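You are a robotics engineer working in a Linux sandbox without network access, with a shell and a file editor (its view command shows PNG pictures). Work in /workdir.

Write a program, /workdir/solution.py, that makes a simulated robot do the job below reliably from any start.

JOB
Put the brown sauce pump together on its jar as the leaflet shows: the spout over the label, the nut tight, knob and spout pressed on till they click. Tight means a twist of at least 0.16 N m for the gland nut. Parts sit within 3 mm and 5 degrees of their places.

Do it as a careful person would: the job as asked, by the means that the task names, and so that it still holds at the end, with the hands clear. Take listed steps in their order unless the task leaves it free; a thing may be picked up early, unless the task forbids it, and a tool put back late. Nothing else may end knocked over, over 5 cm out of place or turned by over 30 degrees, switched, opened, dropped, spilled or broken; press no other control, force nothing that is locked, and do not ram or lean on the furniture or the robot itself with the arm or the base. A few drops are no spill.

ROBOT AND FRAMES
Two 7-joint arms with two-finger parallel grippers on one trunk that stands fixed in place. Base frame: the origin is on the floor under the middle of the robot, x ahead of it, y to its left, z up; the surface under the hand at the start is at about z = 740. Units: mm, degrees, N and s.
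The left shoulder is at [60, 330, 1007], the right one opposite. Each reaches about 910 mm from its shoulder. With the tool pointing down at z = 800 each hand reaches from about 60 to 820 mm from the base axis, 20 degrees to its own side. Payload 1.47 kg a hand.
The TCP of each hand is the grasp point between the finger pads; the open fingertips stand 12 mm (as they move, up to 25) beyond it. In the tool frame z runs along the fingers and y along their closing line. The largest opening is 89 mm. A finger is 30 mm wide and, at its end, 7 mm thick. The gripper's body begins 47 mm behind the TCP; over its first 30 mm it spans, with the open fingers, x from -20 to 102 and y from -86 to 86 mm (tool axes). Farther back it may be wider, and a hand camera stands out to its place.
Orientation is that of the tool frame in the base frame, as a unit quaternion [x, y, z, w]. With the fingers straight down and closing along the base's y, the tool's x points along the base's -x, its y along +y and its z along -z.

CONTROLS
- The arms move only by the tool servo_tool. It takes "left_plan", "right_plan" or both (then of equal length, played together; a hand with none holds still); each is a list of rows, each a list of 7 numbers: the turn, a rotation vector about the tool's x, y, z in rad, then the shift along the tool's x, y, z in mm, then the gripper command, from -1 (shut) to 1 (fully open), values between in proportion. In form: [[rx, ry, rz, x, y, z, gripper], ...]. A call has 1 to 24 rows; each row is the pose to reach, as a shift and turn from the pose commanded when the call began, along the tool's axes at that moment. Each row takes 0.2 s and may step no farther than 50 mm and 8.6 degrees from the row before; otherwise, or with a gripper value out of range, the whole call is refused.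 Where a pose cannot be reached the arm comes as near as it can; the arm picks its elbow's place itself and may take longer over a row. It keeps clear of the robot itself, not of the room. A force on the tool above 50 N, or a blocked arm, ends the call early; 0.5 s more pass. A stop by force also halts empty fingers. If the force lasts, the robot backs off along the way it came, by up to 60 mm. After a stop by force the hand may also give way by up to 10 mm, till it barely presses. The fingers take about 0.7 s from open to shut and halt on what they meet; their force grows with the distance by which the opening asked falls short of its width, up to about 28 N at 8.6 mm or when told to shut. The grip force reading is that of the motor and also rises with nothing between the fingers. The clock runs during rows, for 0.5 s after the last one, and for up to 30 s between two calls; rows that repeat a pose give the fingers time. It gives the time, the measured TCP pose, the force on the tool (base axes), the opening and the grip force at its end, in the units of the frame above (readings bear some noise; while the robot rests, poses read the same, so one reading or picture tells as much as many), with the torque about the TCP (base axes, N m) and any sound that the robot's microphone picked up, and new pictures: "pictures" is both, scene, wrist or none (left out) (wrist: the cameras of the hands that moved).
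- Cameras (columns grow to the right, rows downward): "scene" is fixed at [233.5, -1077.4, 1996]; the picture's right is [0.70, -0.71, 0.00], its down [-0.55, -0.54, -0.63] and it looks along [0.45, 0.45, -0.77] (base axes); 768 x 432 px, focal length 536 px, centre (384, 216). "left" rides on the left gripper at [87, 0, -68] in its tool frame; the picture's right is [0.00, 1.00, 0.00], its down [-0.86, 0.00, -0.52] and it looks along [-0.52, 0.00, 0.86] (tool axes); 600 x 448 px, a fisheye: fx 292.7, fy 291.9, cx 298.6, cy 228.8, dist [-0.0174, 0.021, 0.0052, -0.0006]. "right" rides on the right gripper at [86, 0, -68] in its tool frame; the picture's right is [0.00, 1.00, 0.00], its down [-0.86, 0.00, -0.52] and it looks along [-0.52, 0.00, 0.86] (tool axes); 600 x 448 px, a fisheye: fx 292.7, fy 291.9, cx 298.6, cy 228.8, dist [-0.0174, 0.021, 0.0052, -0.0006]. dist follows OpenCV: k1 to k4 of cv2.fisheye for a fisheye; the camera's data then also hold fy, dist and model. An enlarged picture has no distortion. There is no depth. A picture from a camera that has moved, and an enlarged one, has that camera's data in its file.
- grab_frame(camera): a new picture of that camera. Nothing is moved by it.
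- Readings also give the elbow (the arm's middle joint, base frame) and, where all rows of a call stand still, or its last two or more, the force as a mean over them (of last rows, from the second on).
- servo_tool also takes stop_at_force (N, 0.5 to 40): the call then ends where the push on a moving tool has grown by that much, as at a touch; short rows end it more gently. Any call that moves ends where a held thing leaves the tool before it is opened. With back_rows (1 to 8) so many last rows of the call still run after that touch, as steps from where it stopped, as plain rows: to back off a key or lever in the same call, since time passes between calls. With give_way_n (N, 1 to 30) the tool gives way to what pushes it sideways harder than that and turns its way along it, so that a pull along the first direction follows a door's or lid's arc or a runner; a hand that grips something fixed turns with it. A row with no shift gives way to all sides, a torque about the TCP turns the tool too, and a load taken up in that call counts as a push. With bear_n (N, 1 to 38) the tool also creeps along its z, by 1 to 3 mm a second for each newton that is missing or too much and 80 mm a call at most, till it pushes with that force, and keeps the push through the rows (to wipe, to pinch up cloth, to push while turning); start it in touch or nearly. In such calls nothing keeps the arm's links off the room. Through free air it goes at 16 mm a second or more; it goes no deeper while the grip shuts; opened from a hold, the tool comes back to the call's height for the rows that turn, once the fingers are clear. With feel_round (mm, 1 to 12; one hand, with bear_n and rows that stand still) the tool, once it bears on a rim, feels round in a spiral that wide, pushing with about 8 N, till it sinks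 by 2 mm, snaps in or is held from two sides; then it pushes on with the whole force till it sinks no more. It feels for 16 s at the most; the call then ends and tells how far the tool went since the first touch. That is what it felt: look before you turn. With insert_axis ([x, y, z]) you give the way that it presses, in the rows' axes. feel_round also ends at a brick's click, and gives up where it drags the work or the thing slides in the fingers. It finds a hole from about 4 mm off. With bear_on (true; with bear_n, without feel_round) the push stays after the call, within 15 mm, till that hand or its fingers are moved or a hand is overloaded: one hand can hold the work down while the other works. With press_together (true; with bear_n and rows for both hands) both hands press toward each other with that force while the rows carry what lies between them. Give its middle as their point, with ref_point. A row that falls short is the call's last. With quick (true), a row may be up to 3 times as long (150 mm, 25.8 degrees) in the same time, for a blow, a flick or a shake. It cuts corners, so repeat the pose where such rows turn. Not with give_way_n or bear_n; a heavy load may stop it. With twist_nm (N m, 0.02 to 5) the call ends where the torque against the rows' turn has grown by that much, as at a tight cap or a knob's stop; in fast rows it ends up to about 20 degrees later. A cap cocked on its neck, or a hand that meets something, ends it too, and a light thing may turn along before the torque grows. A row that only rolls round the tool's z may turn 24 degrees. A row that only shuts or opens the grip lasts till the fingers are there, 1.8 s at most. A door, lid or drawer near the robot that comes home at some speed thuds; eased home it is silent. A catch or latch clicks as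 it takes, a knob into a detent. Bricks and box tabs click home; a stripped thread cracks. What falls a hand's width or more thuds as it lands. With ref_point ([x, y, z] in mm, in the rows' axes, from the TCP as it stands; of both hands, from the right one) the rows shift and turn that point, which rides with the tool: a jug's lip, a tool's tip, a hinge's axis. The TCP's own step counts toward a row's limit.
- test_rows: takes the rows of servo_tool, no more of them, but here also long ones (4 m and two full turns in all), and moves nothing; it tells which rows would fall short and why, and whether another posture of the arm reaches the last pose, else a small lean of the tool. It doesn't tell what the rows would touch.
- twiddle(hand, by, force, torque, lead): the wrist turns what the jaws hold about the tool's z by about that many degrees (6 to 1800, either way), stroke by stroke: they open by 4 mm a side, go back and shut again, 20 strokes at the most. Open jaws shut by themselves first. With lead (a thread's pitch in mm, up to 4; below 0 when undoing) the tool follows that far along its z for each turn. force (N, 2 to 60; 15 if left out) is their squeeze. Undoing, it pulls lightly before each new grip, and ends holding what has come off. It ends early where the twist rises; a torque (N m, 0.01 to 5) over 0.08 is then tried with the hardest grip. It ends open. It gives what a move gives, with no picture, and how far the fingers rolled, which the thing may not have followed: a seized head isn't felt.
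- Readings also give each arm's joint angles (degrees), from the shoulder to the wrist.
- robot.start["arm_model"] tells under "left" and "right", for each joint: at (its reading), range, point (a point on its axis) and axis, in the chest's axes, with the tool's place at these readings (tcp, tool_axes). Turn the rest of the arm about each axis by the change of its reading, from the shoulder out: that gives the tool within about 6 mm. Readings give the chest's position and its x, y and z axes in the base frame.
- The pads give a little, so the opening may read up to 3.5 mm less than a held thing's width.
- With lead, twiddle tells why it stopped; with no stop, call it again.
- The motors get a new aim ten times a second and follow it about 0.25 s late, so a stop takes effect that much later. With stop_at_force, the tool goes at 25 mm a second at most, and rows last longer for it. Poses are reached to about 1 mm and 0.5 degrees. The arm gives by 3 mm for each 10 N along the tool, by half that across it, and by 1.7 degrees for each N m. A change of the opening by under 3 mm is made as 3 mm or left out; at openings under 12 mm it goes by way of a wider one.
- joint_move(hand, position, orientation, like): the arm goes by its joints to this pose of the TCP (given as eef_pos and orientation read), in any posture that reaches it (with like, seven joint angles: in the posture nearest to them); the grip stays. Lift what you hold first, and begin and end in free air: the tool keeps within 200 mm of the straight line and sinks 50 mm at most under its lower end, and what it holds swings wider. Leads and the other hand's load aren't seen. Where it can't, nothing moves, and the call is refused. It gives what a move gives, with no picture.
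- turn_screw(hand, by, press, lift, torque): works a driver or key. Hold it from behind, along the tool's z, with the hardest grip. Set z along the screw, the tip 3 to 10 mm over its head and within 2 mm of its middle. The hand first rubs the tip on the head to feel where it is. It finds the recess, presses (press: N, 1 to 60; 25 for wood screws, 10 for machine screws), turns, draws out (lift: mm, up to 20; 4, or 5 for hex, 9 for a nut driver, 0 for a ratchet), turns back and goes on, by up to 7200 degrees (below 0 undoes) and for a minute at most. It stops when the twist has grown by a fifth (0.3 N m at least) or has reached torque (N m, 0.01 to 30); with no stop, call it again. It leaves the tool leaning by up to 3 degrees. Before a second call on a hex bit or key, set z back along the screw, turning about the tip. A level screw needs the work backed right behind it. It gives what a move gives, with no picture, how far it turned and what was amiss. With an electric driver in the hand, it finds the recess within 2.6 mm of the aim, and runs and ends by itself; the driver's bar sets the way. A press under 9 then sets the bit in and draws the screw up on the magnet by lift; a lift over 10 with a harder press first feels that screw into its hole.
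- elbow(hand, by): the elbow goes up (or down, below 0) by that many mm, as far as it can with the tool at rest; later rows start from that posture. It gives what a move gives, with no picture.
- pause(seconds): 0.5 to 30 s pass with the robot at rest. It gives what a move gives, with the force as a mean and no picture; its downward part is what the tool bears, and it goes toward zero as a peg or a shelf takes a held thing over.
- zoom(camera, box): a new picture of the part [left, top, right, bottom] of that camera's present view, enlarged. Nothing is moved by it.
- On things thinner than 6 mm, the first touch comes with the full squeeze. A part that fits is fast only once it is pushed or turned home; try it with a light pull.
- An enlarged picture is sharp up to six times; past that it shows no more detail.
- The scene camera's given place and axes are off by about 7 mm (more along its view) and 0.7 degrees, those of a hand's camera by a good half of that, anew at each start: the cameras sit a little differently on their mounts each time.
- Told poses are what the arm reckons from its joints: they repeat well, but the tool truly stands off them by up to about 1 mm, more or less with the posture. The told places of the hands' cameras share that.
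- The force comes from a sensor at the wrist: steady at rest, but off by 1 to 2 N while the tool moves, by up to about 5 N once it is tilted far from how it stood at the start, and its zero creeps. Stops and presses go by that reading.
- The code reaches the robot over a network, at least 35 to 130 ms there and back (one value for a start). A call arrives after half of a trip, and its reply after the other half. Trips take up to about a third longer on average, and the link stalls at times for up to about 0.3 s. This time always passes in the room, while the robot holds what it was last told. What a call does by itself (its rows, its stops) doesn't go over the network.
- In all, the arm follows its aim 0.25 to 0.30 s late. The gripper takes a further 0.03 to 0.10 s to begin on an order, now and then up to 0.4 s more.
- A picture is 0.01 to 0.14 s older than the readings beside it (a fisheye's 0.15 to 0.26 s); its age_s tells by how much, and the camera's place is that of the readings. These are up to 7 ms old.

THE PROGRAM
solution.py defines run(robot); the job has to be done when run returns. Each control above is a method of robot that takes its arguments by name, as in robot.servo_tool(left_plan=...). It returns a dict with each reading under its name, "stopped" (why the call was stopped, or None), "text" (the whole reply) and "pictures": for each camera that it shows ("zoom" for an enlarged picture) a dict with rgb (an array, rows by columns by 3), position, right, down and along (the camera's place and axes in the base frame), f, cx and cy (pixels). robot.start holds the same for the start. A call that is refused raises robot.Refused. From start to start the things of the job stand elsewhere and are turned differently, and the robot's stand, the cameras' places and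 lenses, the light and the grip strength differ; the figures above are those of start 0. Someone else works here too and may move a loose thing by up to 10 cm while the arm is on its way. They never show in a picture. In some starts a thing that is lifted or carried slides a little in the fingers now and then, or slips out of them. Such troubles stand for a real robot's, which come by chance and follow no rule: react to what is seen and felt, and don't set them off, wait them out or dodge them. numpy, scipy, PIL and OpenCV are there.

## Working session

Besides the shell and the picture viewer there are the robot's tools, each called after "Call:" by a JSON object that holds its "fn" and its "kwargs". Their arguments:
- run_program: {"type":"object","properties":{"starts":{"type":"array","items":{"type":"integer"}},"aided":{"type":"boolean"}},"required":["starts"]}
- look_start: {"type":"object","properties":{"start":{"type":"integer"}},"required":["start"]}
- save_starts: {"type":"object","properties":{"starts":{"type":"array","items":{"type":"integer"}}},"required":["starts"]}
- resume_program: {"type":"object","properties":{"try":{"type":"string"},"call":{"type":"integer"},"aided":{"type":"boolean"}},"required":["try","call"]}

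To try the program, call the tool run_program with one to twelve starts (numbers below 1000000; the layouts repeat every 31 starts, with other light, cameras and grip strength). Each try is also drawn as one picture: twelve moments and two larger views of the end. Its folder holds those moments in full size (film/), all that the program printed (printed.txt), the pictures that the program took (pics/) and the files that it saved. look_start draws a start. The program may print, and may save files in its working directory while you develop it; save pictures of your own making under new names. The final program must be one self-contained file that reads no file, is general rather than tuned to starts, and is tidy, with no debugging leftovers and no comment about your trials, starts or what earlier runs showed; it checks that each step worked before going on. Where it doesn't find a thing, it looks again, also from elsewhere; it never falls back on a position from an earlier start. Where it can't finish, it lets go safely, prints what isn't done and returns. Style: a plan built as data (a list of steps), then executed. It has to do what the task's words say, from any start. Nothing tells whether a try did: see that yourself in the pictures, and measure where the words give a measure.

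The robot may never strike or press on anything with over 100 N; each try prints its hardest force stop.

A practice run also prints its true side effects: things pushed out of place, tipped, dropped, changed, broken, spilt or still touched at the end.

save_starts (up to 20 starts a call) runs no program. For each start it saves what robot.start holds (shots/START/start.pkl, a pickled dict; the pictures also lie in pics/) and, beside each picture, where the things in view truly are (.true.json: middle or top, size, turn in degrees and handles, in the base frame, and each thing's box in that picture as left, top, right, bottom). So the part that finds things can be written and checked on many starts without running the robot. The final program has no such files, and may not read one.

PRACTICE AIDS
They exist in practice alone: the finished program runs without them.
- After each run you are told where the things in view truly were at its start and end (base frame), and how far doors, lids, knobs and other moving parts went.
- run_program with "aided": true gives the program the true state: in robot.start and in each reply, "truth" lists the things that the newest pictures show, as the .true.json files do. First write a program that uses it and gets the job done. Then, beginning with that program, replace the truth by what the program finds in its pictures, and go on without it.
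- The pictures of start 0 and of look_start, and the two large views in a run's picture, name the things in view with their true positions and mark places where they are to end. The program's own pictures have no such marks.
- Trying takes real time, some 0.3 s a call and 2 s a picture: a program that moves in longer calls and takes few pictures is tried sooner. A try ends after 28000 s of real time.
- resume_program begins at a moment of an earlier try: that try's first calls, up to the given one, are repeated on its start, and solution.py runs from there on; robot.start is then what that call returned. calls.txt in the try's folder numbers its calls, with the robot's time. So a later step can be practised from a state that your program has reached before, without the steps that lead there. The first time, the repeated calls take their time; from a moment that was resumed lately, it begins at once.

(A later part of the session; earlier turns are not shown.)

Call:
{"fn": "run_program", "kwargs": {"starts": [32,37,38,43,15,16,17,18,31,33,34,35], "aided": true}}

```text
start 32: the program ran to its end; ended at 709 s after 471 calls; force stops 0; side effects: none; picture: runs/028_start32/film.png
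truly, at the start (base frame, mm): brown sauce jar middle [544.0, 160.0, 787.0], turned 84.0 degrees; sauce pump lid middle [609.0, 362.0, 774.0], turned -114.0 degrees; barrel seal middle [487.0, -17.0, 765.0], turned -81.0 degrees; pump barrel middle [442.0, 483.0, 797.0], turned 52.0 degrees; valve ball middle [473.0, 389.0, 774.0], turned -114.0 degrees; pump spring middle [605.0, -124.0, 790.0], turned -81.0 degrees; pump plunger middle [694.0, -110.0, 795.0], turned -81.0 degrees; rod guide middle [498.0, -86.0, 768.0], turned -81.0 degrees; gland nut middle [564.0, -24.0, 780.0], turned -81.0 degrees; plunger knob middle [514.0, -152.0, 774.0], turned -81.0 degrees; pump spout middle [651.0, -5.0, 784.0], turned -81.0 degrees; blue peg board middle [597.0, -70.0, 761.0], turned -81.0 degrees; blue drying board middle [576.0, 399.0, 754.0], turned -114.0 degrees
truly, at the end (base frame, mm): brown sauce jar middle [375.0, 86.0, 787.0], turned -90.0 degrees; sauce pump lid middle [376.0, 86.0, 841.0], turned -89.0 degrees; barrel seal middle [398.0, 86.0, 852.0], turned 85.0 degrees; pump barrel middle [398.0, 85.0, 815.0], turned 25.0 degrees; valve ball middle [398.0, 85.0, 770.0], turned -120.0 degrees; pump spring middle [398.0, 85.0, 794.0], turned -88.0 degrees; pump plunger middle [398.0, 85.0, 873.0], turned -83.0 degrees; rod guide middle [398.0, 86.0, 874.0], turned -78.0 degrees; gland nut middle [398.0, 87.0, 867.0], turned -76.0 degrees; plunger knob middle [398.0, 85.0, 925.0], turned -81.0 degrees; pump spout middle [305.0, 85.0, 878.0], turned -89.0 degrees; blue drying board middle [576.0, 399.0, 754.0], turned -114.0 degrees
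The pump is put together.

start 37: the program ran to its end; ended at 682 s after 491 calls; force stops 0; side effects: none; picture: runs/028_start37/film.png
truly, at the start (base frame, mm): brown sauce jar middle [554.0, 128.0, 787.0], turned 5.0 degrees; sauce pump lid middle [622.0, 316.0, 774.0], turned -97.0 degrees; barrel seal middle [486.0, -43.0, 765.0], turned -90.0 degrees; pump barrel middle [382.0, 401.0, 797.0], turned 178.0 degrees; valve ball middle [484.0, 302.0, 774.0], turned -97.0 degrees; pump spring middle [586.0, -168.0, 790.0], turned -90.0 degrees; pump plunger middle [676.0, -169.0, 795.0], turned -90.0 degrees; rod guide middle [486.0, -113.0, 768.0], turned -90.0 degrees; gland nut middle [561.0, -63.0, 780.0], turned -90.0 degrees; plunger knob middle [491.0, -181.0, 774.0], turned -90.0 degrees; pump spout middle [650.0, -59.0, 784.0], turned -90.0 degrees; blue drying board middle [579.0, 341.0, 754.0], turned -97.0 degrees; blue peg board middle [586.0, -113.0, 761.0], turned -90.0 degrees
truly, at the end (base frame, mm): brown sauce jar middle [375.0, 65.0, 787.0], turned -92.0 degrees; sauce pump lid middle [375.0, 66.0, 841.0], turned -92.0 degrees; barrel seal middle [397.0, 66.0, 852.0], turned 69.0 degrees; pump barrel middle [396.0, 66.0, 815.0], turned 157.0 degrees; valve ball middle [396.0, 66.0, 770.0], turned -177.0 degrees; pump spring middle [396.0, 66.0, 794.0], turned -99.0 degrees; pump plunger middle [396.0, 66.0, 873.0], turned -93.0 degrees; rod guide middle [397.0, 66.0, 874.0], turned -89.0 degrees; gland nut middle [397.0, 66.0, 867.0], turned -90.0 degrees; plunger knob middle [396.0, 66.0, 925.0], turned -90.0 degrees; pump spout middle [303.0, 68.0, 878.0], turned -91.0 degrees; blue drying board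 middle [579.0, 341.0, 754.0], turned -97.0 degrees; blue peg board middle [586.0, -113.0, 761.0], turned -90.0 degrees
The pump is put together.

start 38: the program ran to its end; ended at 347 s after 257 calls; force stops 0; side effects: none; picture: runs/028_start38/film.png
truly, at the start (base frame, mm): brown sauce jar middle [678.0, 175.0, 787.0], turned 158.0 degrees; sauce pump lid middle [705.0, 380.0, 774.0], turned -90.0 degrees; barrel seal middle [528.0, -26.0, 765.0], turned -91.0 degrees; pump barrel middle [534.0, 564.0, 797.0], turned 41.0 degrees; valve ball middle [570.0, 350.0, 774.0], turned -90.0 degrees; pump spring middle [626.0, -153.0, 790.0], turned -91.0 degrees; pump plunger middle [716.0, -155.0, 795.0], turned -91.0 degrees; rod guide middle [527.0, -96.0, 768.0], turned -91.0 degrees; gland nut middle [603.0, -48.0, 780.0], turned -91.0 degrees; plunger knob middle [531.0, -164.0, 774.0], turned -91.0 degrees; pump spout middle [691.0, -44.0, 784.0], turned -91.0 degrees; blue peg board middle [627.0, -98.0, 761.0], turned -91.0 degrees; blue drying board middle [660.0, 400.0, 754.0], turned -90.0 degrees
truly, at the end (base frame, mm): brown sauce jar middle [385.0, 35.0, 787.0], turned -91.0 degrees; sauce pump lid middle [385.0, 36.0, 841.0], turned -91.0 degrees; barrel seal middle [406.0, 35.0, 852.0], turned 52.0 degrees; pump barrel middle [246.0, 120.0, 752.0], turned 69.0 degrees; pump spring middle [626.0, -153.0, 790.0], turned -91.0 degrees; pump plunger middle [716.0, -155.0, 795.0], turned -91.0 degrees; rod guide middle [527.0, -96.0, 768.0], turned -91.0 degrees; gland nut middle [603.0, -48.0, 780.0], turned -91.0 degrees; plunger knob middle [531.0, -164.0, 774.0], turned -91.0 degrees; pump spout middle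 [691.0, -44.0, 784.0], turned -91.0 degrees; blue peg board middle [627.0, -98.0, 761.0], turned -91.0 degrees; blue drying board middle [660.0, 400.0, 754.0], turned -90.0 degrees; sauce pump leaflet middle [937.0, 168.0, 873.0], turned -85.0 degrees
lay the lid on the jar: the fingers met something above the lid
hang the barrel in the seal: the barrel has slipped out of the fingers
hang the barrel in the seal: the barrel is not to be seen
hang the barrel in the seal: the barrel is not to be seen
Not done: hang the barrel in the seal; drop the ball in the barrel; put the spring in the barrel; stand the plunger on the spring; slide the guide down the rod; set the nut on the neck; tighten the nut; press the knob on; press the spout in; take the hands away

start 43: the program ran to its end; ended at 762 s after 495 calls; force stops 0; side effects: none; picture: runs/028_start43/film.png
truly, at the start (base frame, mm): brown sauce jar middle [647.0, 128.0, 787.0], turned 58.0 degrees; sauce pump lid middle [705.0, 380.0, 774.0], turned -90.0 degrees; barrel seal middle [517.0, -41.0, 765.0], turned -92.0 degrees; pump barrel middle [503.0, 364.0, 797.0], turned -16.0 degrees; valve ball middle [570.0, 350.0, 774.0], turned -90.0 degrees; pump spring middle [612.0, -170.0, 790.0], turned -92.0 degrees; pump plunger middle [702.0, -174.0, 795.0], turned -92.0 degrees; rod guide middle [514.0, -111.0, 768.0], turned -92.0 degrees; gland nut middle [591.0, -64.0, 780.0], turned -92.0 degrees; plunger knob middle [517.0, -180.0, 774.0], turned -92.0 degrees; pump spout middle [680.0, -63.0, 784.0], turned -92.0 degrees; blue peg board middle [614.0, -115.0, 761.0], turned -92.0 degrees; blue drying board middle [660.0, 400.0, 754.0], turned -90.0 degrees
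truly, at the end (base frame, mm): brown sauce jar middle [385.0, 47.0, 787.0], turned -90.0 degrees; sauce pump lid middle [386.0, 48.0, 841.0], turned -90.0 degrees; barrel seal middle [409.0, 48.0, 852.0], turned 52.0 degrees; pump barrel middle [409.0, 49.0, 815.0], turned -26.0 degrees; valve ball middle [409.0, 49.0, 770.0], turned -65.0 degrees; pump spring middle [409.0, 48.0, 794.0], turned -90.0 degrees; pump plunger middle [409.0, 48.0, 873.0], turned -90.0 degrees; rod guide middle [409.0, 49.0, 874.0], turned -89.0 degrees; gland nut middle [408.0, 48.0, 867.0], turned -89.0 degrees; plunger knob middle [409.0, 48.0, 925.0], turned -93.0 degrees; pump spout middle [815.0, 9.0, 748.0], turned -39.0 degrees; blue peg board middle [614.0, -115.0, 761.0], turned -92.0 degrees; blue drying board middle [660.0, 400.0, 754.0], turned -90.0 degrees; sauce pump leaflet middle [949.0, 151.0, 873.0], turned -87.0 degrees
hang the barrel in the seal: the barrel has slipped out of the fingers
press the spout in: the spout has slipped out of the fingers
press the spout in: the spout is not to be seen
press the spout in: the spout is not to be seen
Not done: press the spout in; take the hands away

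start 15: the program ran to its end; ended at 655 s after 464 calls; force stops 0; side effects: none; picture: runs/028_start15/film.png
truly, at the start (base frame, mm): brown sauce jar middle [678.0, 33.0, 787.0], turned 9.0 degrees; sauce pump lid middle [720.0, 316.0, 774.0], turned -75.0 degrees; barrel seal middle [591.0, -148.0, 765.0], turned -91.0 degrees; pump barrel middle [540.0, 416.0, 797.0], turned 77.0 degrees; valve ball middle [598.0, 252.0, 774.0], turned -75.0 degrees; pump spring middle [688.0, -275.0, 790.0], turned -91.0 degrees; pump plunger middle [778.0, -277.0, 795.0], turned -91.0 degrees; rod guide middle [589.0, -218.0, 768.0], turned -91.0 degrees; gland nut middle [665.0, -170.0, 780.0], turned -91.0 degrees; plunger knob middle [592.0, -286.0, 774.0], turned -91.0 degrees; pump spout middle [754.0, -167.0, 784.0], turned -91.0 degrees; blue peg board middle [689.0, -220.0, 761.0], turned -91.0 degrees
truly, at the end (base frame, mm): brown sauce jar middle [395.0, 35.0, 787.0], turned -91.0 degrees; sauce pump lid middle [396.0, 36.0, 841.0], turned -91.0 degrees; barrel seal middle [418.0, 36.0, 852.0], turned -95.0 degrees; pump barrel middle [419.0, 36.0, 815.0], turned 61.0 degrees; valve ball middle [419.0, 36.0, 770.0], turned -77.0 degrees; pump spring middle [419.0, 36.0, 794.0], turned -83.0 degrees; pump plunger middle [419.0, 36.0, 874.0], turned -89.0 degrees; rod guide middle [419.0, 36.0, 874.0], turned -88.0 degrees; gland nut middle [418.0, 35.0, 867.0], turned -119.0 degrees; plunger knob middle [429.0, -325.0, 756.0], turned -56.0 degrees; pump spout middle [754.0, -167.0, 784.0], turned -91.0 degrees; blue peg board middle [689.0, -220.0, 761.0], turned -91.0 degrees; sauce pump leaflet middle [985.0, 137.0, 873.0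], turned -93.0 degrees; blue drying board middle [672.0, 323.0, 754.0], turned -75.0 degrees
press the knob on: the knob has slipped out of the fingers
press the knob on: the knob is not to be seen
press the knob on: the knob is not to be seen
Not done: press the knob on; press the spout in; take the hands away

start 16: the program ran to its end; ended at 737 s after 498 calls; force stops 0; side effects: none; picture: runs/028_start16/film.png
truly, at the start (base frame, mm): brown sauce jar middle [596.0, 142.0, 787.0], turned 10.0 degrees; sauce pump lid middle [655.0, 380.0, 774.0], turned -90.0 degrees; barrel seal middle [476.0, -30.0, 765.0], turned -88.0 degrees; pump barrel middle [381.0, 375.0, 797.0], turned -153.0 degrees; valve ball middle [520.0, 350.0, 774.0], turned -90.0 degrees; pump spring middle [580.0, -151.0, 790.0], turned -88.0 degrees; pump plunger middle [670.0, -148.0, 795.0], turned -88.0 degrees; rod guide middle [478.0, -100.0, 768.0], turned -88.0 degrees; gland nut middle [551.0, -47.0, 780.0], turned -88.0 degrees; plunger knob middle [485.0, -168.0, 774.0], turned -88.0 degrees; pump spout middle [640.0, -39.0, 784.0], turned -88.0 degrees; blue peg board middle [578.0, -96.0, 761.0], turned -88.0 degrees; blue drying board middle [610.0, 400.0, 754.0], turned -90.0 degrees
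truly, at the end (base frame, mm): brown sauce jar middle [375.0, 86.0, 787.0], turned -91.0 degrees; sauce pump lid middle [375.0, 86.0, 841.0], turned -91.0 degrees; barrel seal middle [397.0, 86.0, 852.0], turned 76.0 degrees; pump barrel middle [397.0, 86.0, 815.0], turned -167.0 degrees; valve ball middle [397.0, 86.0, 770.0], turned -59.0 degrees; pump spring middle [397.0, 86.0, 794.0], turned -107.0 degrees; pump plunger middle [397.0, 86.0, 873.0], turned -89.0 degrees; rod guide middle [397.0, 86.0, 874.0], turned -88.0 degrees; gland nut middle [397.0, 86.0, 867.0], turned -88.0 degrees; plunger knob middle [397.0, 86.0, 925.0], turned -88.0 degrees; pump spout middle [304.0, 87.0, 878.0], turned -91.0 degrees; blue drying board middle [610.0, 400.0, 754.0], turned -90.0 degrees; blue peg board middle [578.0, -96.0, 761.0], turned -88.0 degrees
set the nut on the neck: the fingers missed the gland nut
The pump is put together.

start 17: the program ran to its end; ended at 683 s after 514 calls; force stops 0; side effects: pump knob is still touched; picture: runs/028_start17/film.png
truly, at the start (base frame, mm): brown sauce jar middle [610.0, 170.0, 787.0], turned -144.0 degrees; sauce pump lid middle [705.0, 380.0, 774.0], turned -90.0 degrees; barrel seal middle [560.0, -52.0, 765.0], turned -91.0 degrees; pump barrel middle [386.0, 379.0, 797.0], turned 121.0 degrees; valve ball middle [570.0, 350.0, 774.0], turned -90.0 degrees; pump spring middle [659.0, -178.0, 790.0], turned -91.0 degrees; pump plunger middle [749.0, -179.0, 795.0], turned -91.0 degrees; rod guide middle [559.0, -122.0, 768.0], turned -91.0 degrees; gland nut middle [635.0, -72.0, 780.0], turned -91.0 degrees; plunger knob middle [563.0, -190.0, 774.0], turned -91.0 degrees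; pump spout middle [723.0, -68.0, 784.0], turned -91.0 degrees; blue peg board middle [659.0, -123.0, 761.0], turned -91.0 degrees
truly, at the end (base frame, mm): brown sauce jar middle [395.0, 35.0, 787.0], turned -91.0 degrees; sauce pump lid middle [396.0, 36.0, 841.0], turned -90.0 degrees; barrel seal middle [418.0, 36.0, 852.0], turned -54.0 degrees; pump barrel middle [418.0, 36.0, 815.0], turned 107.0 degrees; valve ball middle [418.0, 36.0, 770.0], turned -112.0 degrees; pump spring middle [418.0, 36.0, 794.0], turned -95.0 degrees; pump plunger middle [570.0, 9.0, 747.0], turned -81.0 degrees; rod guide middle [419.0, 36.0, 874.0], turned -87.0 degrees; gland nut middle [418.0, 35.0, 867.0], turned -82.0 degrees; plunger knob middle [419.0, 37.0, 901.0], turned -90.0 degrees; pump spout middle [723.0, -68.0, 784.0], turned -91.0 degrees; blue peg board middle [659.0, -123.0, 761.0], turned -91.0 degrees; blue drying board middle [660.0, 400.0, 754.0], turned -90.0 degrees
stand the jar ready: the fingers missed the jar
stand the plunger on the spring: the plunger has slipped out of the fingers
press the knob on: the knob has not clicked
press the knob on: the knob has not clicked
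press the knob on: the knob has not clicked
Not done: press the knob on; press the spout in; take the hands away

start 18: the program ran to its end; ended at 646 s after 469 calls; force stops 0; side effects: none; picture: runs/028_start18/film.png
truly, at the start (base frame, mm): brown sauce jar middle [627.0, 107.0, 787.0], turned -127.0 degrees; sauce pump lid middle [655.0, 330.0, 774.0], turned -90.0 degrees; barrel seal middle [474.0, -70.0, 765.0], turned -88.0 degrees; pump barrel middle [379.0, 320.0, 797.0], turned 43.0 degrees; valve ball middle [520.0, 300.0, 774.0], turned -90.0 degrees; pump spring middle [579.0, -191.0, 790.0], turned -88.0 degrees; pump plunger middle [669.0, -187.0, 795.0], turned -88.0 degrees; rod guide middle [477.0, -140.0, 768.0], turned -88.0 degrees; gland nut middle [550.0, -87.0, 780.0], turned -88.0 degrees; plunger knob middle [485.0, -208.0, 774.0], turned -88.0 degrees; pump spout middle [638.0, -78.0, 784.0], turned -88.0 degrees; blue drying board middle [610.0, 350.0, 754.0], turned -90.0 degrees; blue peg board middle [577.0, -136.0, 761.0], turned -88.0 degrees
truly, at the end (base frame, mm): brown sauce jar middle [375.0, 55.0, 787.0], turned -90.0 degrees; sauce pump lid middle [376.0, 57.0, 841.0], turned -90.0 degrees; barrel seal middle [398.0, 57.0, 852.0], turned -90.0 degrees; pump barrel middle [398.0, 58.0, 815.0], turned 39.0 degrees; valve ball middle [398.0, 58.0, 770.0], turned -87.0 degrees; pump spring middle [398.0, 57.0, 794.0], turned -106.0 degrees; pump plunger middle [399.0, 57.0, 873.0], turned -92.0 degrees; rod guide middle [398.0, 58.0, 874.0], turned -89.0 degrees; gland nut middle [398.0, 56.0, 867.0], turned -89.0 degrees; plunger knob middle [398.0, 57.0, 925.0], turned -88.0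 degrees; pump spout middle [305.0, 56.0, 878.0], turned -89.0 degrees; blue drying board middle [610.0, 350.0, 754.0], turned -90.0 degrees; blue peg board middle [577.0, -136.0, 761.0], turned -88.0 degrees
The pump is put together.

start 31: the program ran to its end; ended at 638 s after 461 calls; force stops 0; side effects: none; picture: runs/028_start31/film.png
truly, at the start (base frame, mm): brown sauce jar middle [571.0, 136.0, 787.0], turned 135.0 degrees; sauce pump lid middle [647.0, 371.0, 774.0], turned -92.0 degrees; barrel seal middle [467.0, -86.0, 765.0], turned -76.0 degrees; pump barrel middle [448.0, 404.0, 797.0], turned 165.0 degrees; valve ball middle [511.0, 345.0, 774.0], turned -92.0 degrees; pump spring middle [594.0, -183.0, 790.0], turned -76.0 degrees; pump plunger middle [682.0, -162.0, 795.0], turned -76.0 degrees; rod guide middle [484.0, -154.0, 768.0], turned -76.0 degrees; gland nut middle [545.0, -87.0, 780.0], turned -76.0 degrees; plunger knob middle [505.0, -219.0, 774.0], turned -76.0 degrees; pump spout middle [630.0, -61.0, 784.0], turned -76.0 degrees; blue peg board middle [581.0, -130.0, 761.0], turned -76.0 degrees
truly, at the end (base frame, mm): brown sauce jar middle [394.0, 35.0, 787.0], turned -90.0 degrees; sauce pump lid middle [394.0, 36.0, 841.0], turned -90.0 degrees; barrel seal middle [416.0, 37.0, 852.0], turned -71.0 degrees; pump barrel middle [416.0, 37.0, 815.0], turned 149.0 degrees; valve ball middle [416.0, 37.0, 770.0], turned -85.0 degrees; pump spring middle [416.0, 37.0, 794.0], turned -79.0 degrees; pump plunger middle [416.0, 37.0, 873.0], turned -68.0 degrees; rod guide middle [416.0, 37.0, 874.0], turned -74.0 degrees; gland nut middle [416.0, 36.0, 867.0], turned -71.0 degrees; plunger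 knob middle [416.0, 37.0, 925.0], turned -76.0 degrees; pump spout middle [323.0, 37.0, 878.0], turned -90.0 degrees; blue drying board middle [602.0, 392.0, 754.0], turned -92.0 degrees; blue peg board middle [581.0, -130.0, 761.0], turned -76.0 degrees
The pump is put together.

start 33: the program ran to its end; ended at 234 s after 162 calls; force stops 0; side effects: none; picture: runs/028_start33/film.png
truly, at the start (base frame, mm): brown sauce jar middle [648.0, 131.0, 787.0], turned 171.0 degrees; sauce pump lid middle [674.0, 333.0, 774.0], turned -91.0 degrees; barrel seal middle [521.0, -121.0, 765.0], turned -87.0 degrees; pump barrel middle [502.0, 480.0, 797.0], turned 62.0 degrees; valve ball middle [538.0, 306.0, 774.0], turned -91.0 degrees; pump spring middle [628.0, -241.0, 790.0], turned -87.0 degrees; pump plunger middle [718.0, -236.0, 795.0], turned -87.0 degrees; rod guide middle [525.0, -191.0, 768.0], turned -87.0 degrees; gland nut middle [597.0, -137.0, 780.0], turned -87.0 degrees; plunger knob middle [534.0, -259.0, 774.0], turned -87.0 degrees; pump spout middle [685.0, -127.0, 784.0], turned -87.0 degrees; blue peg board middle [625.0, -186.0, 761.0], turned -87.0 degrees; blue drying board middle [629.0, 354.0, 754.0], turned -91.0 degrees
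truly, at the end (base frame, mm): brown sauce jar middle [396.0, 35.0, 787.0], turned -90.0 degrees; sauce pump lid middle [625.0, 353.0, 774.0], turned -95.0 degrees; barrel seal middle [521.0, -121.0, 765.0], turned -87.0 degrees; pump barrel middle [502.0, 480.0, 797.0], turned 62.0 degrees; valve ball middle [538.0, 306.0, 774.0], turned -91.0 degrees; pump spring middle [628.0, -241.0, 790.0], turned -87.0 degrees; pump plunger middle [718.0, -236.0, 795.0], turned -87.0 degrees; rod guide middle [525.0, -191.0, 768.0], turned -87.0 degrees; gland nut middle [597.0, -137.0, 780.0], turned -87.0 degrees; plunger knob middle [534.0, -259.0, 774.0], turned -87.0 degrees; pump spout middle [685.0, -127.0, 784.0], turned -87.0 degrees; blue drying board middle [629.0, 354.0, 754.0], turned -91.0 degrees; sauce pump leaflet middle [951.0, 110.0, 873.0], turned -105.0 degrees; blue peg board middle [625.0, -186.0, 761.0], turned -87.0 degrees
lay the lid on the jar: the fingers missed the lid
lay the lid on the jar: the lid has slipped out of the fingers
lay the lid on the jar: the lid is not to be seen
Not done: lay the lid on the jar; put the seal in the neck; hang the barrel in the seal; drop the ball in the barrel; put the spring in the barrel; stand the plunger on the spring; slide the guide down the rod; set the nut on the neck; tighten the nut; press the knob on; press the spout in; take the hands away

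start 34: the program ran to its end; ended at 666 s after 491 calls; force stops 0; side effects: none; picture: runs/028_start34/film.png
truly, at the start (base frame, mm): brown sauce jar middle [671.0, 82.0, 787.0], turned -102.0 degrees; sauce pump lid middle [705.0, 330.0, 774.0], turned -90.0 degrees; barrel seal middle [516.0, -92.0, 765.0], turned -93.0 degrees; pump barrel middle [467.0, 352.0, 797.0], turned -116.0 degrees; valve ball middle [570.0, 300.0, 774.0], turned -90.0 degrees; pump spring middle [610.0, -221.0, 790.0], turned -93.0 degrees; pump plunger middle [700.0, -225.0, 795.0], turned -93.0 degrees; rod guide middle [513.0, -162.0, 768.0], turned -93.0 degrees; gland nut middle [590.0, -115.0, 780.0], turned -93.0 degrees; plunger knob middle [515.0, -230.0, 774.0], turned -93.0 degrees; pump spout middle [679.0, -114.0, 784.0], turned -93.0 degrees; blue peg board middle [613.0, -166.0, 761.0], turned -93.0 degrees
truly, at the end (base frame, mm): brown sauce jar middle [394.0, 34.0, 787.0], turned -90.0 degrees; sauce pump lid middle [395.0, 35.0, 841.0], turned -90.0 degrees; barrel seal middle [417.0, 35.0, 852.0], turned -94.0 degrees; pump barrel middle [416.0, 36.0, 815.0], turned -118.0 degrees; valve ball middle [416.0, 36.0, 770.0], turned -50.0 degrees; pump spring middle [416.0, 36.0, 794.0], turned -96.0 degrees; pump plunger middle [417.0, 35.0, 873.0], turned -92.0 degrees; rod guide middle [417.0, 35.0, 874.0], turned -85.0 degrees; gland nut middle [417.0, 35.0, 867.0], turned -90.0 degrees; plunger knob middle [416.0, 36.0, 925.0], turned -93.0 degrees; pump spout middle [323.0, 35.0, 878.0], turned -91.0 degrees; blue drying board middle [660.0, 350.0, 754.0], turned -90.0 degrees; blue peg board middle [613.0, -166.0, 761.0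], turned -93.0 degrees
hang the barrel in the seal: the barrel has slipped out of the fingers
The pump is put together.

start 35: the program ran to its end; ended at 712 s after 524 calls; force stops 0; side effects: none; picture: runs/028_start35/film.png
truly, at the start (base frame, mm): brown sauce jar middle [682.0, -28.0, 787.0], turned 95.0 degrees; sauce pump lid middle [705.0, 230.0, 774.0], turned -90.0 degrees; barrel seal middle [520.0, -154.0, 765.0], turned -88.0 degrees; pump barrel middle [376.0, 303.0, 797.0], turned 0.0 degrees; valve ball middle [570.0, 200.0, 774.0], turned -90.0 degrees; pump spring middle [625.0, -275.0, 790.0], turned -88.0 degrees; pump plunger middle [715.0, -271.0, 795.0], turned -88.0 degrees; rod guide middle [523.0, -224.0, 768.0], turned -88.0 degrees; gland nut middle [596.0, -171.0, 780.0], turned -88.0 degrees; plunger knob middle [531.0, -291.0, 774.0], turned -88.0 degrees; pump spout middle [684.0, -162.0, 784.0], turned -88.0 degrees; blue drying board middle [660.0, 250.0, 754.0], turned -90.0 degrees; blue peg board middle [623.0, -220.0, 761.0], turned -88.0 degrees
truly, at the end (base frame, mm): brown sauce jar middle [394.0, 36.0, 787.0], turned -90.0 degrees; sauce pump lid middle [394.0, 37.0, 841.0], turned -89.0 degrees; barrel seal middle [415.0, 38.0, 852.0], turned -89.0 degrees; pump barrel middle [415.0, 38.0, 815.0], turned 2.0 degrees; valve ball middle [415.0, 38.0, 770.0], turned -82.0 degrees; pump spring middle [415.0, 38.0, 794.0], turned -106.0 degrees; pump plunger middle [416.0, 38.0, 873.0], turned -87.0 degrees; rod guide middle [416.0, 38.0, 874.0], turned -85.0 degrees; gland nut middle [416.0, 37.0, 867.0], turned -85.0 degrees; plunger knob middle [415.0, 38.0, 925.0], turned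 -87.0 degrees; pump spout middle [323.0, 36.0, 878.0], turned -89.0 degrees; blue peg board middle [623.0, -220.0, 761.0], turned -88.0 degrees; blue drying board middle [660.0, 250.0, 754.0], turned -90.0 degrees
The pump is put together.
```

```bash
cd /workdir; python3 dev/sm.py 028 | cut -c1-250
```

```text
##### 028_start15
[293 #209] drop the ball in the barrel | held v24 0.92 tilt 4
[593 #407] press the knob on | . servo_tool {} p [508.6, -130.7, 1000.2] F [0.5, -0.3, 0.0] Tz 0.02 w 0.0 | stopped in row 9 (right hand): the held thing left the tool; the commanded pose is now the measured one ['heard: thud, thud']
[593 #407] press the knob on | !! SETBACK the knob has slipped out of the fingers
[624 #435] press the knob on | !! SETBACK the knob is not to be seen
[655 #463] press the knob on | !! SETBACK the knob is not to be seen
[655 #464] press the knob on | END
   touches spring:2 guide:1
##### 028_start16
[504 #373] set the nut on the neck | !! SETBACK the fingers missed the gland nut
[737 #498] take the hands away | END
   touches seal:2 barrel:1 guide:2
##### 028_start17
[89 #62] stand the jar ready | !! SETBACK the fingers missed the jar
[288 #216] drop the ball in the barrel | held v25 0.96 tilt 4
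[359 #274] stand the plunger on the spring | . servo_tool {} p [708.5, -177.8, 1001.5] F [0.0, 0.0, -0.3] Tz -0.01 w 0.0 | stopped in row 5 (right hand): the held thing left the tool; the commanded pose is now the measured one []
[359 #274] stand the plunger on the spring | !! SETBACK the plunger has slipped out of the fingers
[383 #295] stand the plunger on the spring | held v35 0.47 tilt 4
[631 #457] press the knob on | !! SETBACK the knob has not clicked
[655 #482] press the knob on | !! SETBACK the knob has not clicked
[683 #513] press the knob on | !! SETBACK the knob has not clicked
[683 #514] press the knob on | END
   touches seal:1 guide:2
##### 028_start18
[607 #434] press the spout in | held v52 0.90 tilt 4
[646 #469] take the hands away | END
   touches spring:2 guide:1 knob:2 spout:2
##### 028_start31
[270 #201] drop the ball in the barrel | held v24 0.90 tilt 3
[638 #461] take the hands away | END
   touches spring:2
##### 028_start32
[189 #118] lay the lid on the jar | held v11 0.63 tilt 0
[321 #216] drop the ball in the barrel | held v24 0.96 tilt 5
[708 #471] take the hands away | END
   touches spring:1
##### 028_start33
[175 #113] lay the lid on the jar | !! SETBACK the fingers missed the lid
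[197 #130] lay the lid on the jar | !! SETBACK the lid has slipped out of the fingers
[234 #161] lay the lid on the jar | !! SETBACK the lid is not to be seen
[234 #162] lay the lid on the jar | END
   touches 
##### 028_start34
[211 #156] hang the barrel in the seal | . servo_tool {} p [465.8, 349.1, 1013.3] F [0.4, -0.3, -0.4] Tz -0.02 w 0.0 | stopped in row 4 (left hand): the held thing left the tool; the commanded pose is now the measured one []
[211 #156] hang the barrel in the seal | !! SETBACK the barrel has slipped out of the fingers
[277 #214] drop the ball in the barrel | held v23 0.84 tilt 3
[666 #491] take the hands away | END
   touches barrel:1 spring:2 guide:1
##### 028_start35
[162 #112] lay the lid on the jar | held v11 0.33 tilt 8
[286 #225] drop the ball in the barrel | held v24 0.96 tilt 3
[319 #254] put the spring in the barrel | held v28 0.67 tilt 0
[712 #524] take the hands away | END
   touches barrel:3 spring:8 knob:2
##### 028_start37
[682 #491] take the hands away | END
   touches seal:5 spring:2
##### 028_start38
[173 #109] lay the lid on the jar | !! SETBACK the fingers met something above the lid
[277 #194] hang the barrel in the seal | !! SETBACK the barrel has slipped out of the fingers
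[312 #225] hang the barrel in the seal | !! SETBACK the barrel is not to be seen
[347 #256] hang the barrel in the seal | !! SETBACK the barrel is not to be seen
[347 #257] hang the barrel in the seal | END
   touches 
##### 028_start43
[179 #109] lay the lid on the jar | held v11 0.47 tilt 5
[253 #166] hang the barrel in the seal | . servo_tool {} p [503.7, 364.2, 900.8] F [0.0, -0.5, -0.3] Tz 0.0 w 0.0 | stopped in row 4 (left hand): the held thing left the tool; the commanded pose is now the measured one []
[253 #166] hang the barrel in the seal | !! SETBACK the barrel has slipped out of the fingers
[638 #432] press the spout in | !! SETBACK the spout has slipped out of the fingers
[700 #463] press the spout in | !! SETBACK the spout is not to be seen
[762 #494] press the spout in | !! SETBACK the spout is not to be seen
[762 #495] press the spout in | END
   touches lid:1 spring:2
```

```bash
cd /workdir; for s in 15 17 33 34 38 43; do echo "### $s"; grep -B4 -A2 "slipped out" runs/028_start$s/log.txt | cut -c1-235; done; for s in 16 17 33 38; do echo "### $s"; grep -B5 -A2 -E "missed|met something" runs/028_start$s/log.txt | cut -c1-200; done
```

```text
### 15
[583 #401]    v48 recognise knob sup 0.49 n 89 p [ 597.  -287.3  760. ] yaw -90.0 d [0.7 0.  0. ] [0. 0. 0.] TRUE [592.0, -286.0] z[760.0, 788.0] yaw -91.0 tilt 0
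[589 #405]    open_to 0 -> w 38.0 sq 27.6 p [ 592.8 -286.2  797.6] F [ 0.3 -0.2 -0.3]
[589 #405]    close_on right knob w 38.0 yaw -20 lean 0 reach 185 err [ 0.1 -0.  -0. ] F [ 0.3 -0.2 -0.3] J [  28.   28.  -24.  113.   16.   43. -166.]
[593 #407]      . servo_tool {} p [508.6, -130.7, 1000.2] F [0.5, -0.3, 0.0] Tz 0.02 w 0.0 | stopped in row 9 (right hand): the held thing left the tool; the commanded pose is now the measured one ['heard: thud, thud']
[593 #407] !! SETBACK the knob has slipped out of the fingers
[593 #408]   WORLD knob [592.0, -286.0] z[760.0, 788.0] yaw -91.0 tilt 0 -> [430.0, -326.0] z[730.0, 787.0] yaw -60.0 tilt 54
[593 #408] == press the knob on
### 17
[348 #267]    v32 recognise plunger sup 0.72 n 210 p [ 755.2 -179.4  746. ] yaw -90.0 d [-0.1  0.3  0. ] [-0.5 -3.   0. ] TRUE [749.0, -179.0] z[746.0, 845.0] yaw -91.0 tilt 0
[356 #272]    open_to 0 -> w 10.0 sq 27.9 p [ 748.8 -178.4  850.2] F [ 0.  -0.1  0.3]
[356 #272]    close_on right plunger w 10.0 yaw -20 lean 3 reach 20 err [-0.1 -0.3  0.1] F [ 0.  -0.1  0.3] J [  18.   55.  -10.   55.    7.   68. -150.]
[359 #274]      . servo_tool {} p [708.5, -177.8, 1001.5] F [0.0, 0.0, -0.3] Tz -0.01 w 0.0 | stopped in row 5 (right hand): the held thing left the tool; the commanded pose is now the measured one []
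[359 #274] !! SETBACK the plunger has slipped out of the fingers
[359 #275]   WORLD plunger [749.0, -179.0] z[746.0, 845.0] yaw -91.0 tilt 0 -> [730.0, -182.0] z[760.0, 859.0] yaw -94.0 tilt 0
[359 #275] == stand the plunger on the spring
### 33
[186 #123]    v11 recognise lid sup 0.36 n 485 p [684.6 406.2 760. ] yaw -90.2 d [-0.7 -1.  -0. ] [ 0.   0.  -1.6] TRUE [684.0, 404.0] z[760.0, 788.0] yaw -94.0 tilt 0
[194 #128]    open_to 0 -> w 39.5 sq 27.7 p [706.1 401.9 797.9] F [-0.1  0.2 -0.3]
[194 #128]    close_on left lid w 39.5 yaw 31 lean 0 reach 70 err [-0.2  0.1 -0.3] F [-0.1  0.2 -0.3] J [   6.   48.  -18.   78.   16.   57. -164.]
[197 #130]      . servo_tool {} p [596.9, 304.6, 922.6] F [0.0, -0.1, -0.6] Tz 0.0 w 0.0 | stopped in row 7 (left hand): the held thing left the tool; the commanded pose is now the measured one ['heard: thud']
[197 #130] !! SETBACK the lid has slipped out of the fingers
[197 #131]   WORLD lid [684.0, 404.0] z[760.0, 788.0] yaw -94.0 tilt 0 -> [625.0, 353.0] z[760.0, 788.0] yaw -95.0 tilt 0
[197 #131] == lay the lid on the jar
### 34
[201 #148]    v16 recognise barrel sup 0.33 n 334 p [463.1 351.9 740. ] yaw -0.0 d [-0.4 -1.2  0. ] [0. 0. 0.] TRUE [467.0, 352.0] z[740.0, 855.0] yaw -116.0 tilt 0
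[208 #154]    open_to 0 -> w 25.2 sq 27.9 p [466.1 352.1 870.4] F [ 0.3 -0.5 -0.1]
[208 #154]    close_on left barrel w 25.2 yaw 28 lean 0 reach 305 err [-0.2  0.   0.2] F [ 0.3 -0.5 -0.1] J [  26.   -5.  -28.  139.   -3.   45. -153.]
[211 #156]      . servo_tool {} p [465.8, 349.1, 1013.3] F [0.4, -0.3, -0.4] Tz -0.02 w 0.0 | stopped in row 4 (left hand): the held thing left the tool; the commanded pose is now the measured one []
[211 #156] !! SETBACK the barrel has slipped out of the fingers
[211 #157]   WORLD barrel [467.0, 352.0] z[740.0, 855.0] yaw -116.0 tilt 0 -> [472.0, 352.0] z[740.0, 855.0] yaw -111.0 tilt 0
[211 #157] == hang the barrel in the seal
### 38
[263 #182]    v19 recognise barrel sup 0.23 n 333 p [533.3 561.2 740. ] yaw -0.0 d [-0.2  0.   0. ] [0. 0. 0.] TRUE [534.0, 564.0] z[740.0, 855.0] yaw 41.0 tilt 0
[273 #192]    open_to 0 -> w 25.2 sq 28.0 p [534.9 563.9 870.5] F [ 0.   0.6 -0.2]
[273 #192]    close_on left barrel w 25.2 yaw 51 lean 0 reach 182 err [ 0.1 -0.1  0.3] F [ 0.   0.6 -0.2] J [  10.   22.  -40.  111.   18.   53. -167.]
[277 #194]      . servo_tool {} p [448.0, 203.4, 1026.6] F [-0.2, 0.5, -0.3] Tz -0.01 w 0.0 | stopped in row 13 (left hand): the held thing left the tool; the commanded pose is now the measured one ['heard: thud']
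[277 #194] !! SETBACK the barrel has slipped out of the fingers
[277 #195]   WORLD barrel [534.0, 564.0] z[740.0, 855.0] yaw 41.0 tilt 0 -> [468.0, 350.0] z[733.0, 790.0] yaw -102.0 tilt 81
[277 #195] == hang the barrel in the seal
### 43
[241 #155]    v18 recognise barrel sup 0.32 n 333 p [500.  362.9 740. ] yaw -0.0 d [-0.1 -0.1  0. ] [0. 0. 0.] TRUE [503.0, 364.0] z[740.0, 855.0] yaw -16.0 tilt 0
[252 #165]    open_to 0 -> w 24.8 sq 27.8 p [503.3 364.  870. ] F [ 0.3  0.  -0.1]
[252 #165]    close_on left barrel w 24.8 yaw 29 lean 0 reach 267 err [ 0.1 -0.  -0.2] F [ 0.3  0.  -0.1] J [  31.    3.  -35.  131.    3.   46. -157.]
[253 #166]      . servo_tool {} p [503.7, 364.2, 900.8] F [0.0, -0.5, -0.3] Tz 0.0 w 0.0 | stopped in row 4 (left hand): the held thing left the tool; the commanded pose is now the measured one []
[253 #166] !! SETBACK the barrel has slipped out of the fingers
[253 #167]   WORLD barrel [503.0, 364.0] z[740.0, 855.0] yaw -16.0 tilt 0 -> [506.0, 364.0] z[740.0, 856.0] yaw -17.0 tilt 1
[253 #167] == hang the barrel in the seal
--
[623 #420]    v54 recognise spout sup 0.64 n 196 p [723.7 -65.1 751.5] yaw -92.7 d [ 0.7 -0.1  0. ] [-0.3 -1.5  0.3] TRUE [680.0, -63.0] z[739.0, 829.0] yaw -92.0 tilt 9
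[635 #430]    open_to 0 -> w 10.0 sq 27.8 p [701.8 -62.9 829.6] F [0.6 1.3 0.3]
[635 #430]    close_on right spout w 10.0 yaw -183 lean 9 reach 57 err [0.1 0.9 0.1] F [0.6 1.3 0.3] J [25. 47. -3. 73. -2. 52. 27.]
[638 #432]      . servo_tool {} p [664.8, -61.8, 1043.5] F [-0.1, 0.6, 0.3] Tz -0.02 w 0.0 | stopped in row 6 (right hand): the held thing left the tool; the commanded pose is now the measured one ['heard: thud']
[638 #432] !! SETBACK the spout has slipped out of the fingers
[638 #433]   WORLD spout [680.0, -63.0] z[739.0, 829.0] yaw -92.0 tilt 9 -> [815.0, -19.0] z[732.0, 794.0] yaw -106.0 tilt 99
[638 #433] == press the spout in
### 16
[485 #359] == set the nut on the neck
[490 #362]    v42 recognise nut sup 0.84 n 298 p [551.4 -46.7 760. ] yaw -87.0 d [ 0.4 -0.6  0. ] [0. 0. 0.] TRUE [552.0, -47.0] z[760.0, 800.0] yaw -88.0 tilt 0
[490 #362]    v42 recognise nut sup 0.85 n 298 p [551.7 -46.6 760. ] yaw -87.0 d [-2.4  0.4  0. ] [0. 0. 0.] TRUE [552.0, -47.0] z[760.0, 800.0] yaw -88.0 tilt 0
[502 #372]    open_to 0 -> w 0.0 sq 22.6 p [551.8 -46.9 807.3] F [ 0.2 -0.2 -0.2]
[504 #373]    open_to 65 -> w 65.1 sq 0.0 p [551.7 -46.9 807.3] F [0.2 0.  0. ]
[504 #373] !! SETBACK the fingers missed the gland nut
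[504 #374]   WORLD nut [552.0, -47.0] z[760.0, 800.0] yaw -88.0 tilt 0 -> [473.0, -44.0] z[760.0, 800.0] yaw -87.0 tilt 0
[504 #374] == set the nut on the neck
### 17
[76 #53]    v5 recognise jar sup 0.68 n 196 p [608.4 174.  739.2] yaw 35.4 d [-0.2 -0.5 -0.8] [0.  0.  0.4] TRUE [610.0, 170.0] z[740.0, 835.0] yaw -144.0 tilt 0
[79 #56]    v6 recognise jar sup 0.90 n 182 p [610.6 170.7 739.7] yaw -144.6 d [-0.1 -0.1  0.3] [ 0.  0. -0.] TRUE [610.0, 170.0] z[740.0, 835.0] yaw -144.0 tilt 0
[79 #56]    v6 recognise jar sup 0.32 n 185 p [606.2 173.6 740.7] yaw -142.6 d [ 0.1 -0.2  1.3] [ 0.  0. -0.] TRUE [610.0, 170.0] z[740.0, 835.0] yaw -144.0 tilt 0
[88 #61]    open_to 0 -> w 0.0 sq 22.9 p [651.5 199.8 829.6] F [-0.4 -0.1 -0.1]
[89 #62]    open_to 28 -> w 28.1 sq 0.1 p [651.5 199.8 829.6] F [-0.3 -0.2  0.1]
[89 #62] !! SETBACK the fingers missed the jar
[89 #63]   WORLD jar [610.0, 170.0] z[740.0, 835.0] yaw -144.0 tilt 0 -> [670.0, 156.0] z[740.0, 835.0] yaw -144.0 tilt 0
[89 #63] == stand the jar ready
### 33
[157 #102] == lay the lid on the jar
[165 #106]    v10 recognise lid sup 0.87 n 486 p [673.8 332.7 760. ] yaw -91.6 d [-0.4  0.3  0. ] [0.  0.  0.4] TRUE [674.0, 333.0] z[760.0, 788.0] yaw -91.0 tilt 0
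[165 #106]    v10 recognise lid sup 0.35 n 485 p [673.7 328.8 759.3] yaw -97.0 d [ 1.   0.9 -0.7] [0. 0. 1.] TRUE [674.0, 333.0] z[760.0, 788.0] yaw -91.0 tilt 0
[173 #112]    open_to 0 -> w 0.0 sq 22.8 p [695.8 331.9 798.3] F [-0.1  0.2 -0.4]
[175 #113]    open_to 56 -> w 56.4 sq 0.0 p [695.8 331.9 798.3] F [ 0.2  0.1 -0.4]
[175 #113] !! SETBACK the fingers missed the lid
[175 #114]   WORLD lid [674.0, 333.0] z[760.0, 788.0] yaw -91.0 tilt 0 -> [684.0, 404.0] z[760.0, 788.0] yaw -94.0 tilt 0
[175 #114] == lay the lid on the jar
### 38
[161 #103]   WORLD jar [678.0, 175.0] z[740.0, 835.0] yaw 158.0 tilt 0 -> [385.0, 35.0] z[740.0, 835.0] yaw -91.0 tilt 0
[161 #103] == lay the lid on the jar
[168 #107]    v10 recognise lid sup 0.83 n 485 p [705.  379.9 760.5] yaw -89.9 d [0.1 0.4 0.5] [0.  0.  0.1] TRUE [705.0, 380.0] z[760.0, 788.0] yaw -90.0 tilt 0
[168 #107]    v10 recognise lid sup 0.27 n 486 p [704.8 384.9 759.8] yaw -82.4 d [-0.  -0.6 -0.2] [ 0.   0.  -0.4] TRUE [705.0, 380.0] z[760.0, 788.0] yaw -90.0 tilt 0
[173 #109]      . touch [726.7, 379.0, 808.5] F [0.0, -0.1, 0.1] 
[173 #109] !! SETBACK the fingers met something above the lid
[173 #110]   WORLD lid [705.0, 380.0] z[760.0, 788.0] yaw -90.0 tilt 0 -> [672.0, 423.0] z[760.0, 788.0] yaw -90.0 tilt 0
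[173 #110] == lay the lid on the jar
```

```bash
cd /workdir; for s in 15 33 38 43; do ls runs/028_start$s/pics | tail -9 | grep png | tr '\n' ' '; echo; done; cat dev/mont.py; python3 dev/mont.py /tmp/m.jpg 3 560 shots/{1,4,7,9,12,16}/pics/000_scene.png
```

```text
494_zoom.png 497_zoom.png 500_right.png 503_zoom.png 504_scene.png 
177_zoom.png 180_left.png 184_zoom.png 187_zoom.png 188_scene.png 
279_zoom.png 282_left.png 285_zoom.png 289_zoom.png 290_scene.png 
523_zoom.png 526_right.png 529_zoom.png 532_zoom.png 533_scene.png 
import sys,glob
from PIL import Image, ImageDraw
# usage: mont.py out cols width files...
out,cols,w=sys.argv[1],int(sys.argv[2]),int(sys.argv[3]); fs=sys.argv[4:]
ims=[Image.open(f).convert('RGB') for f in fs]
h=max(int(i.height*w/i.width) for i in ims)
rows=(len(ims)+cols-1)//cols
M=Image.new('RGB',(cols*w,rows*h))
for k,(i,f) in enumerate(zip(ims,fs)):
    i=i.resize((w,int(i.height*w/i.width)),Image.LANCZOS); ImageDraw.Draw(i).text((3,3),f.split('/')[-1][:-4],fill=(255,0,255))
    M.paste(i,((k%cols)*w,(k//cols)*h))
M.save(out)
```

View /tmp/m.jpg

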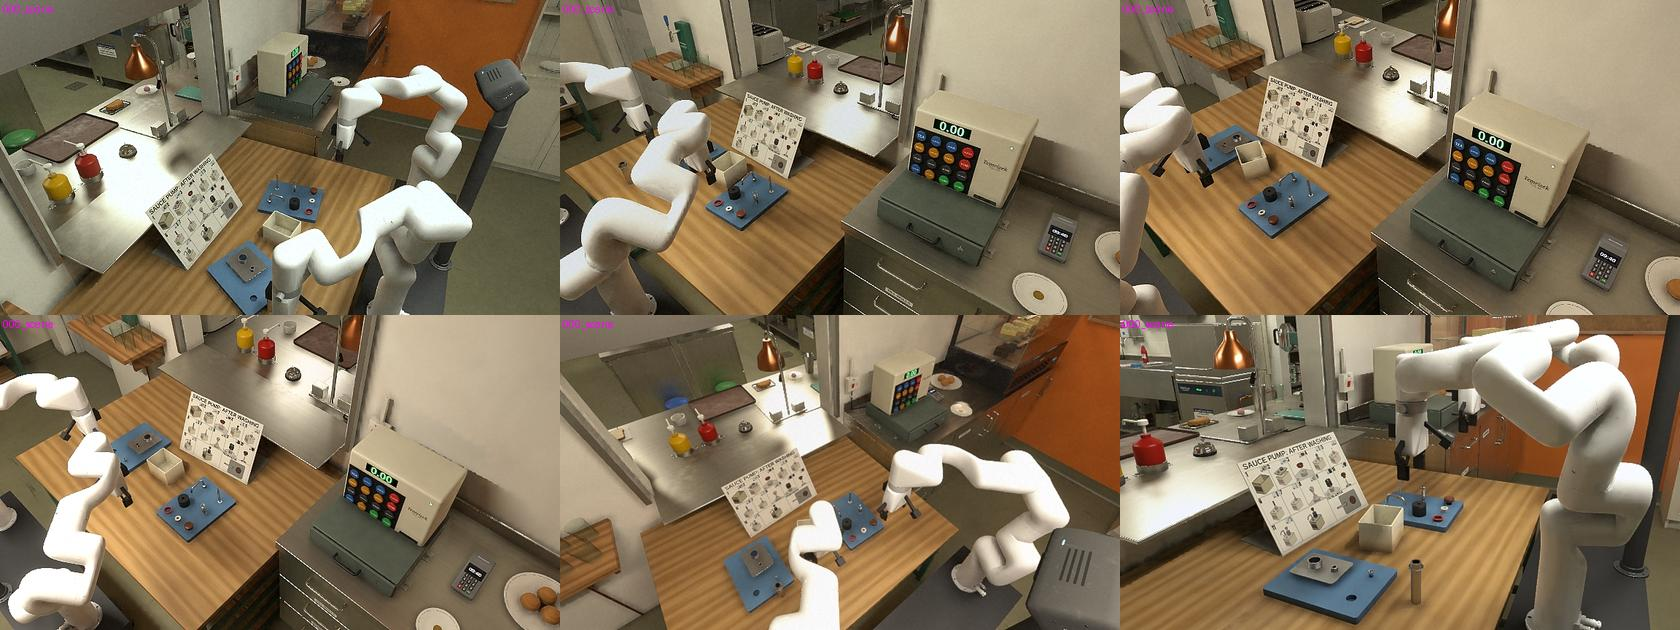

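```bash
cd /workdir; python3 dev/mont.py /tmp/m.jpg 3 600 runs/028_start15/pics/500_right.png runs/028_start33/pics/180_left.png runs/028_start38/pics/282_left.png runs/028_start43/pics/526_right.png $(ls runs/028_start38/pics/00[1-9]_{left,right}.png 2>/dev/null | head -2)
```

```text
(no output)
```

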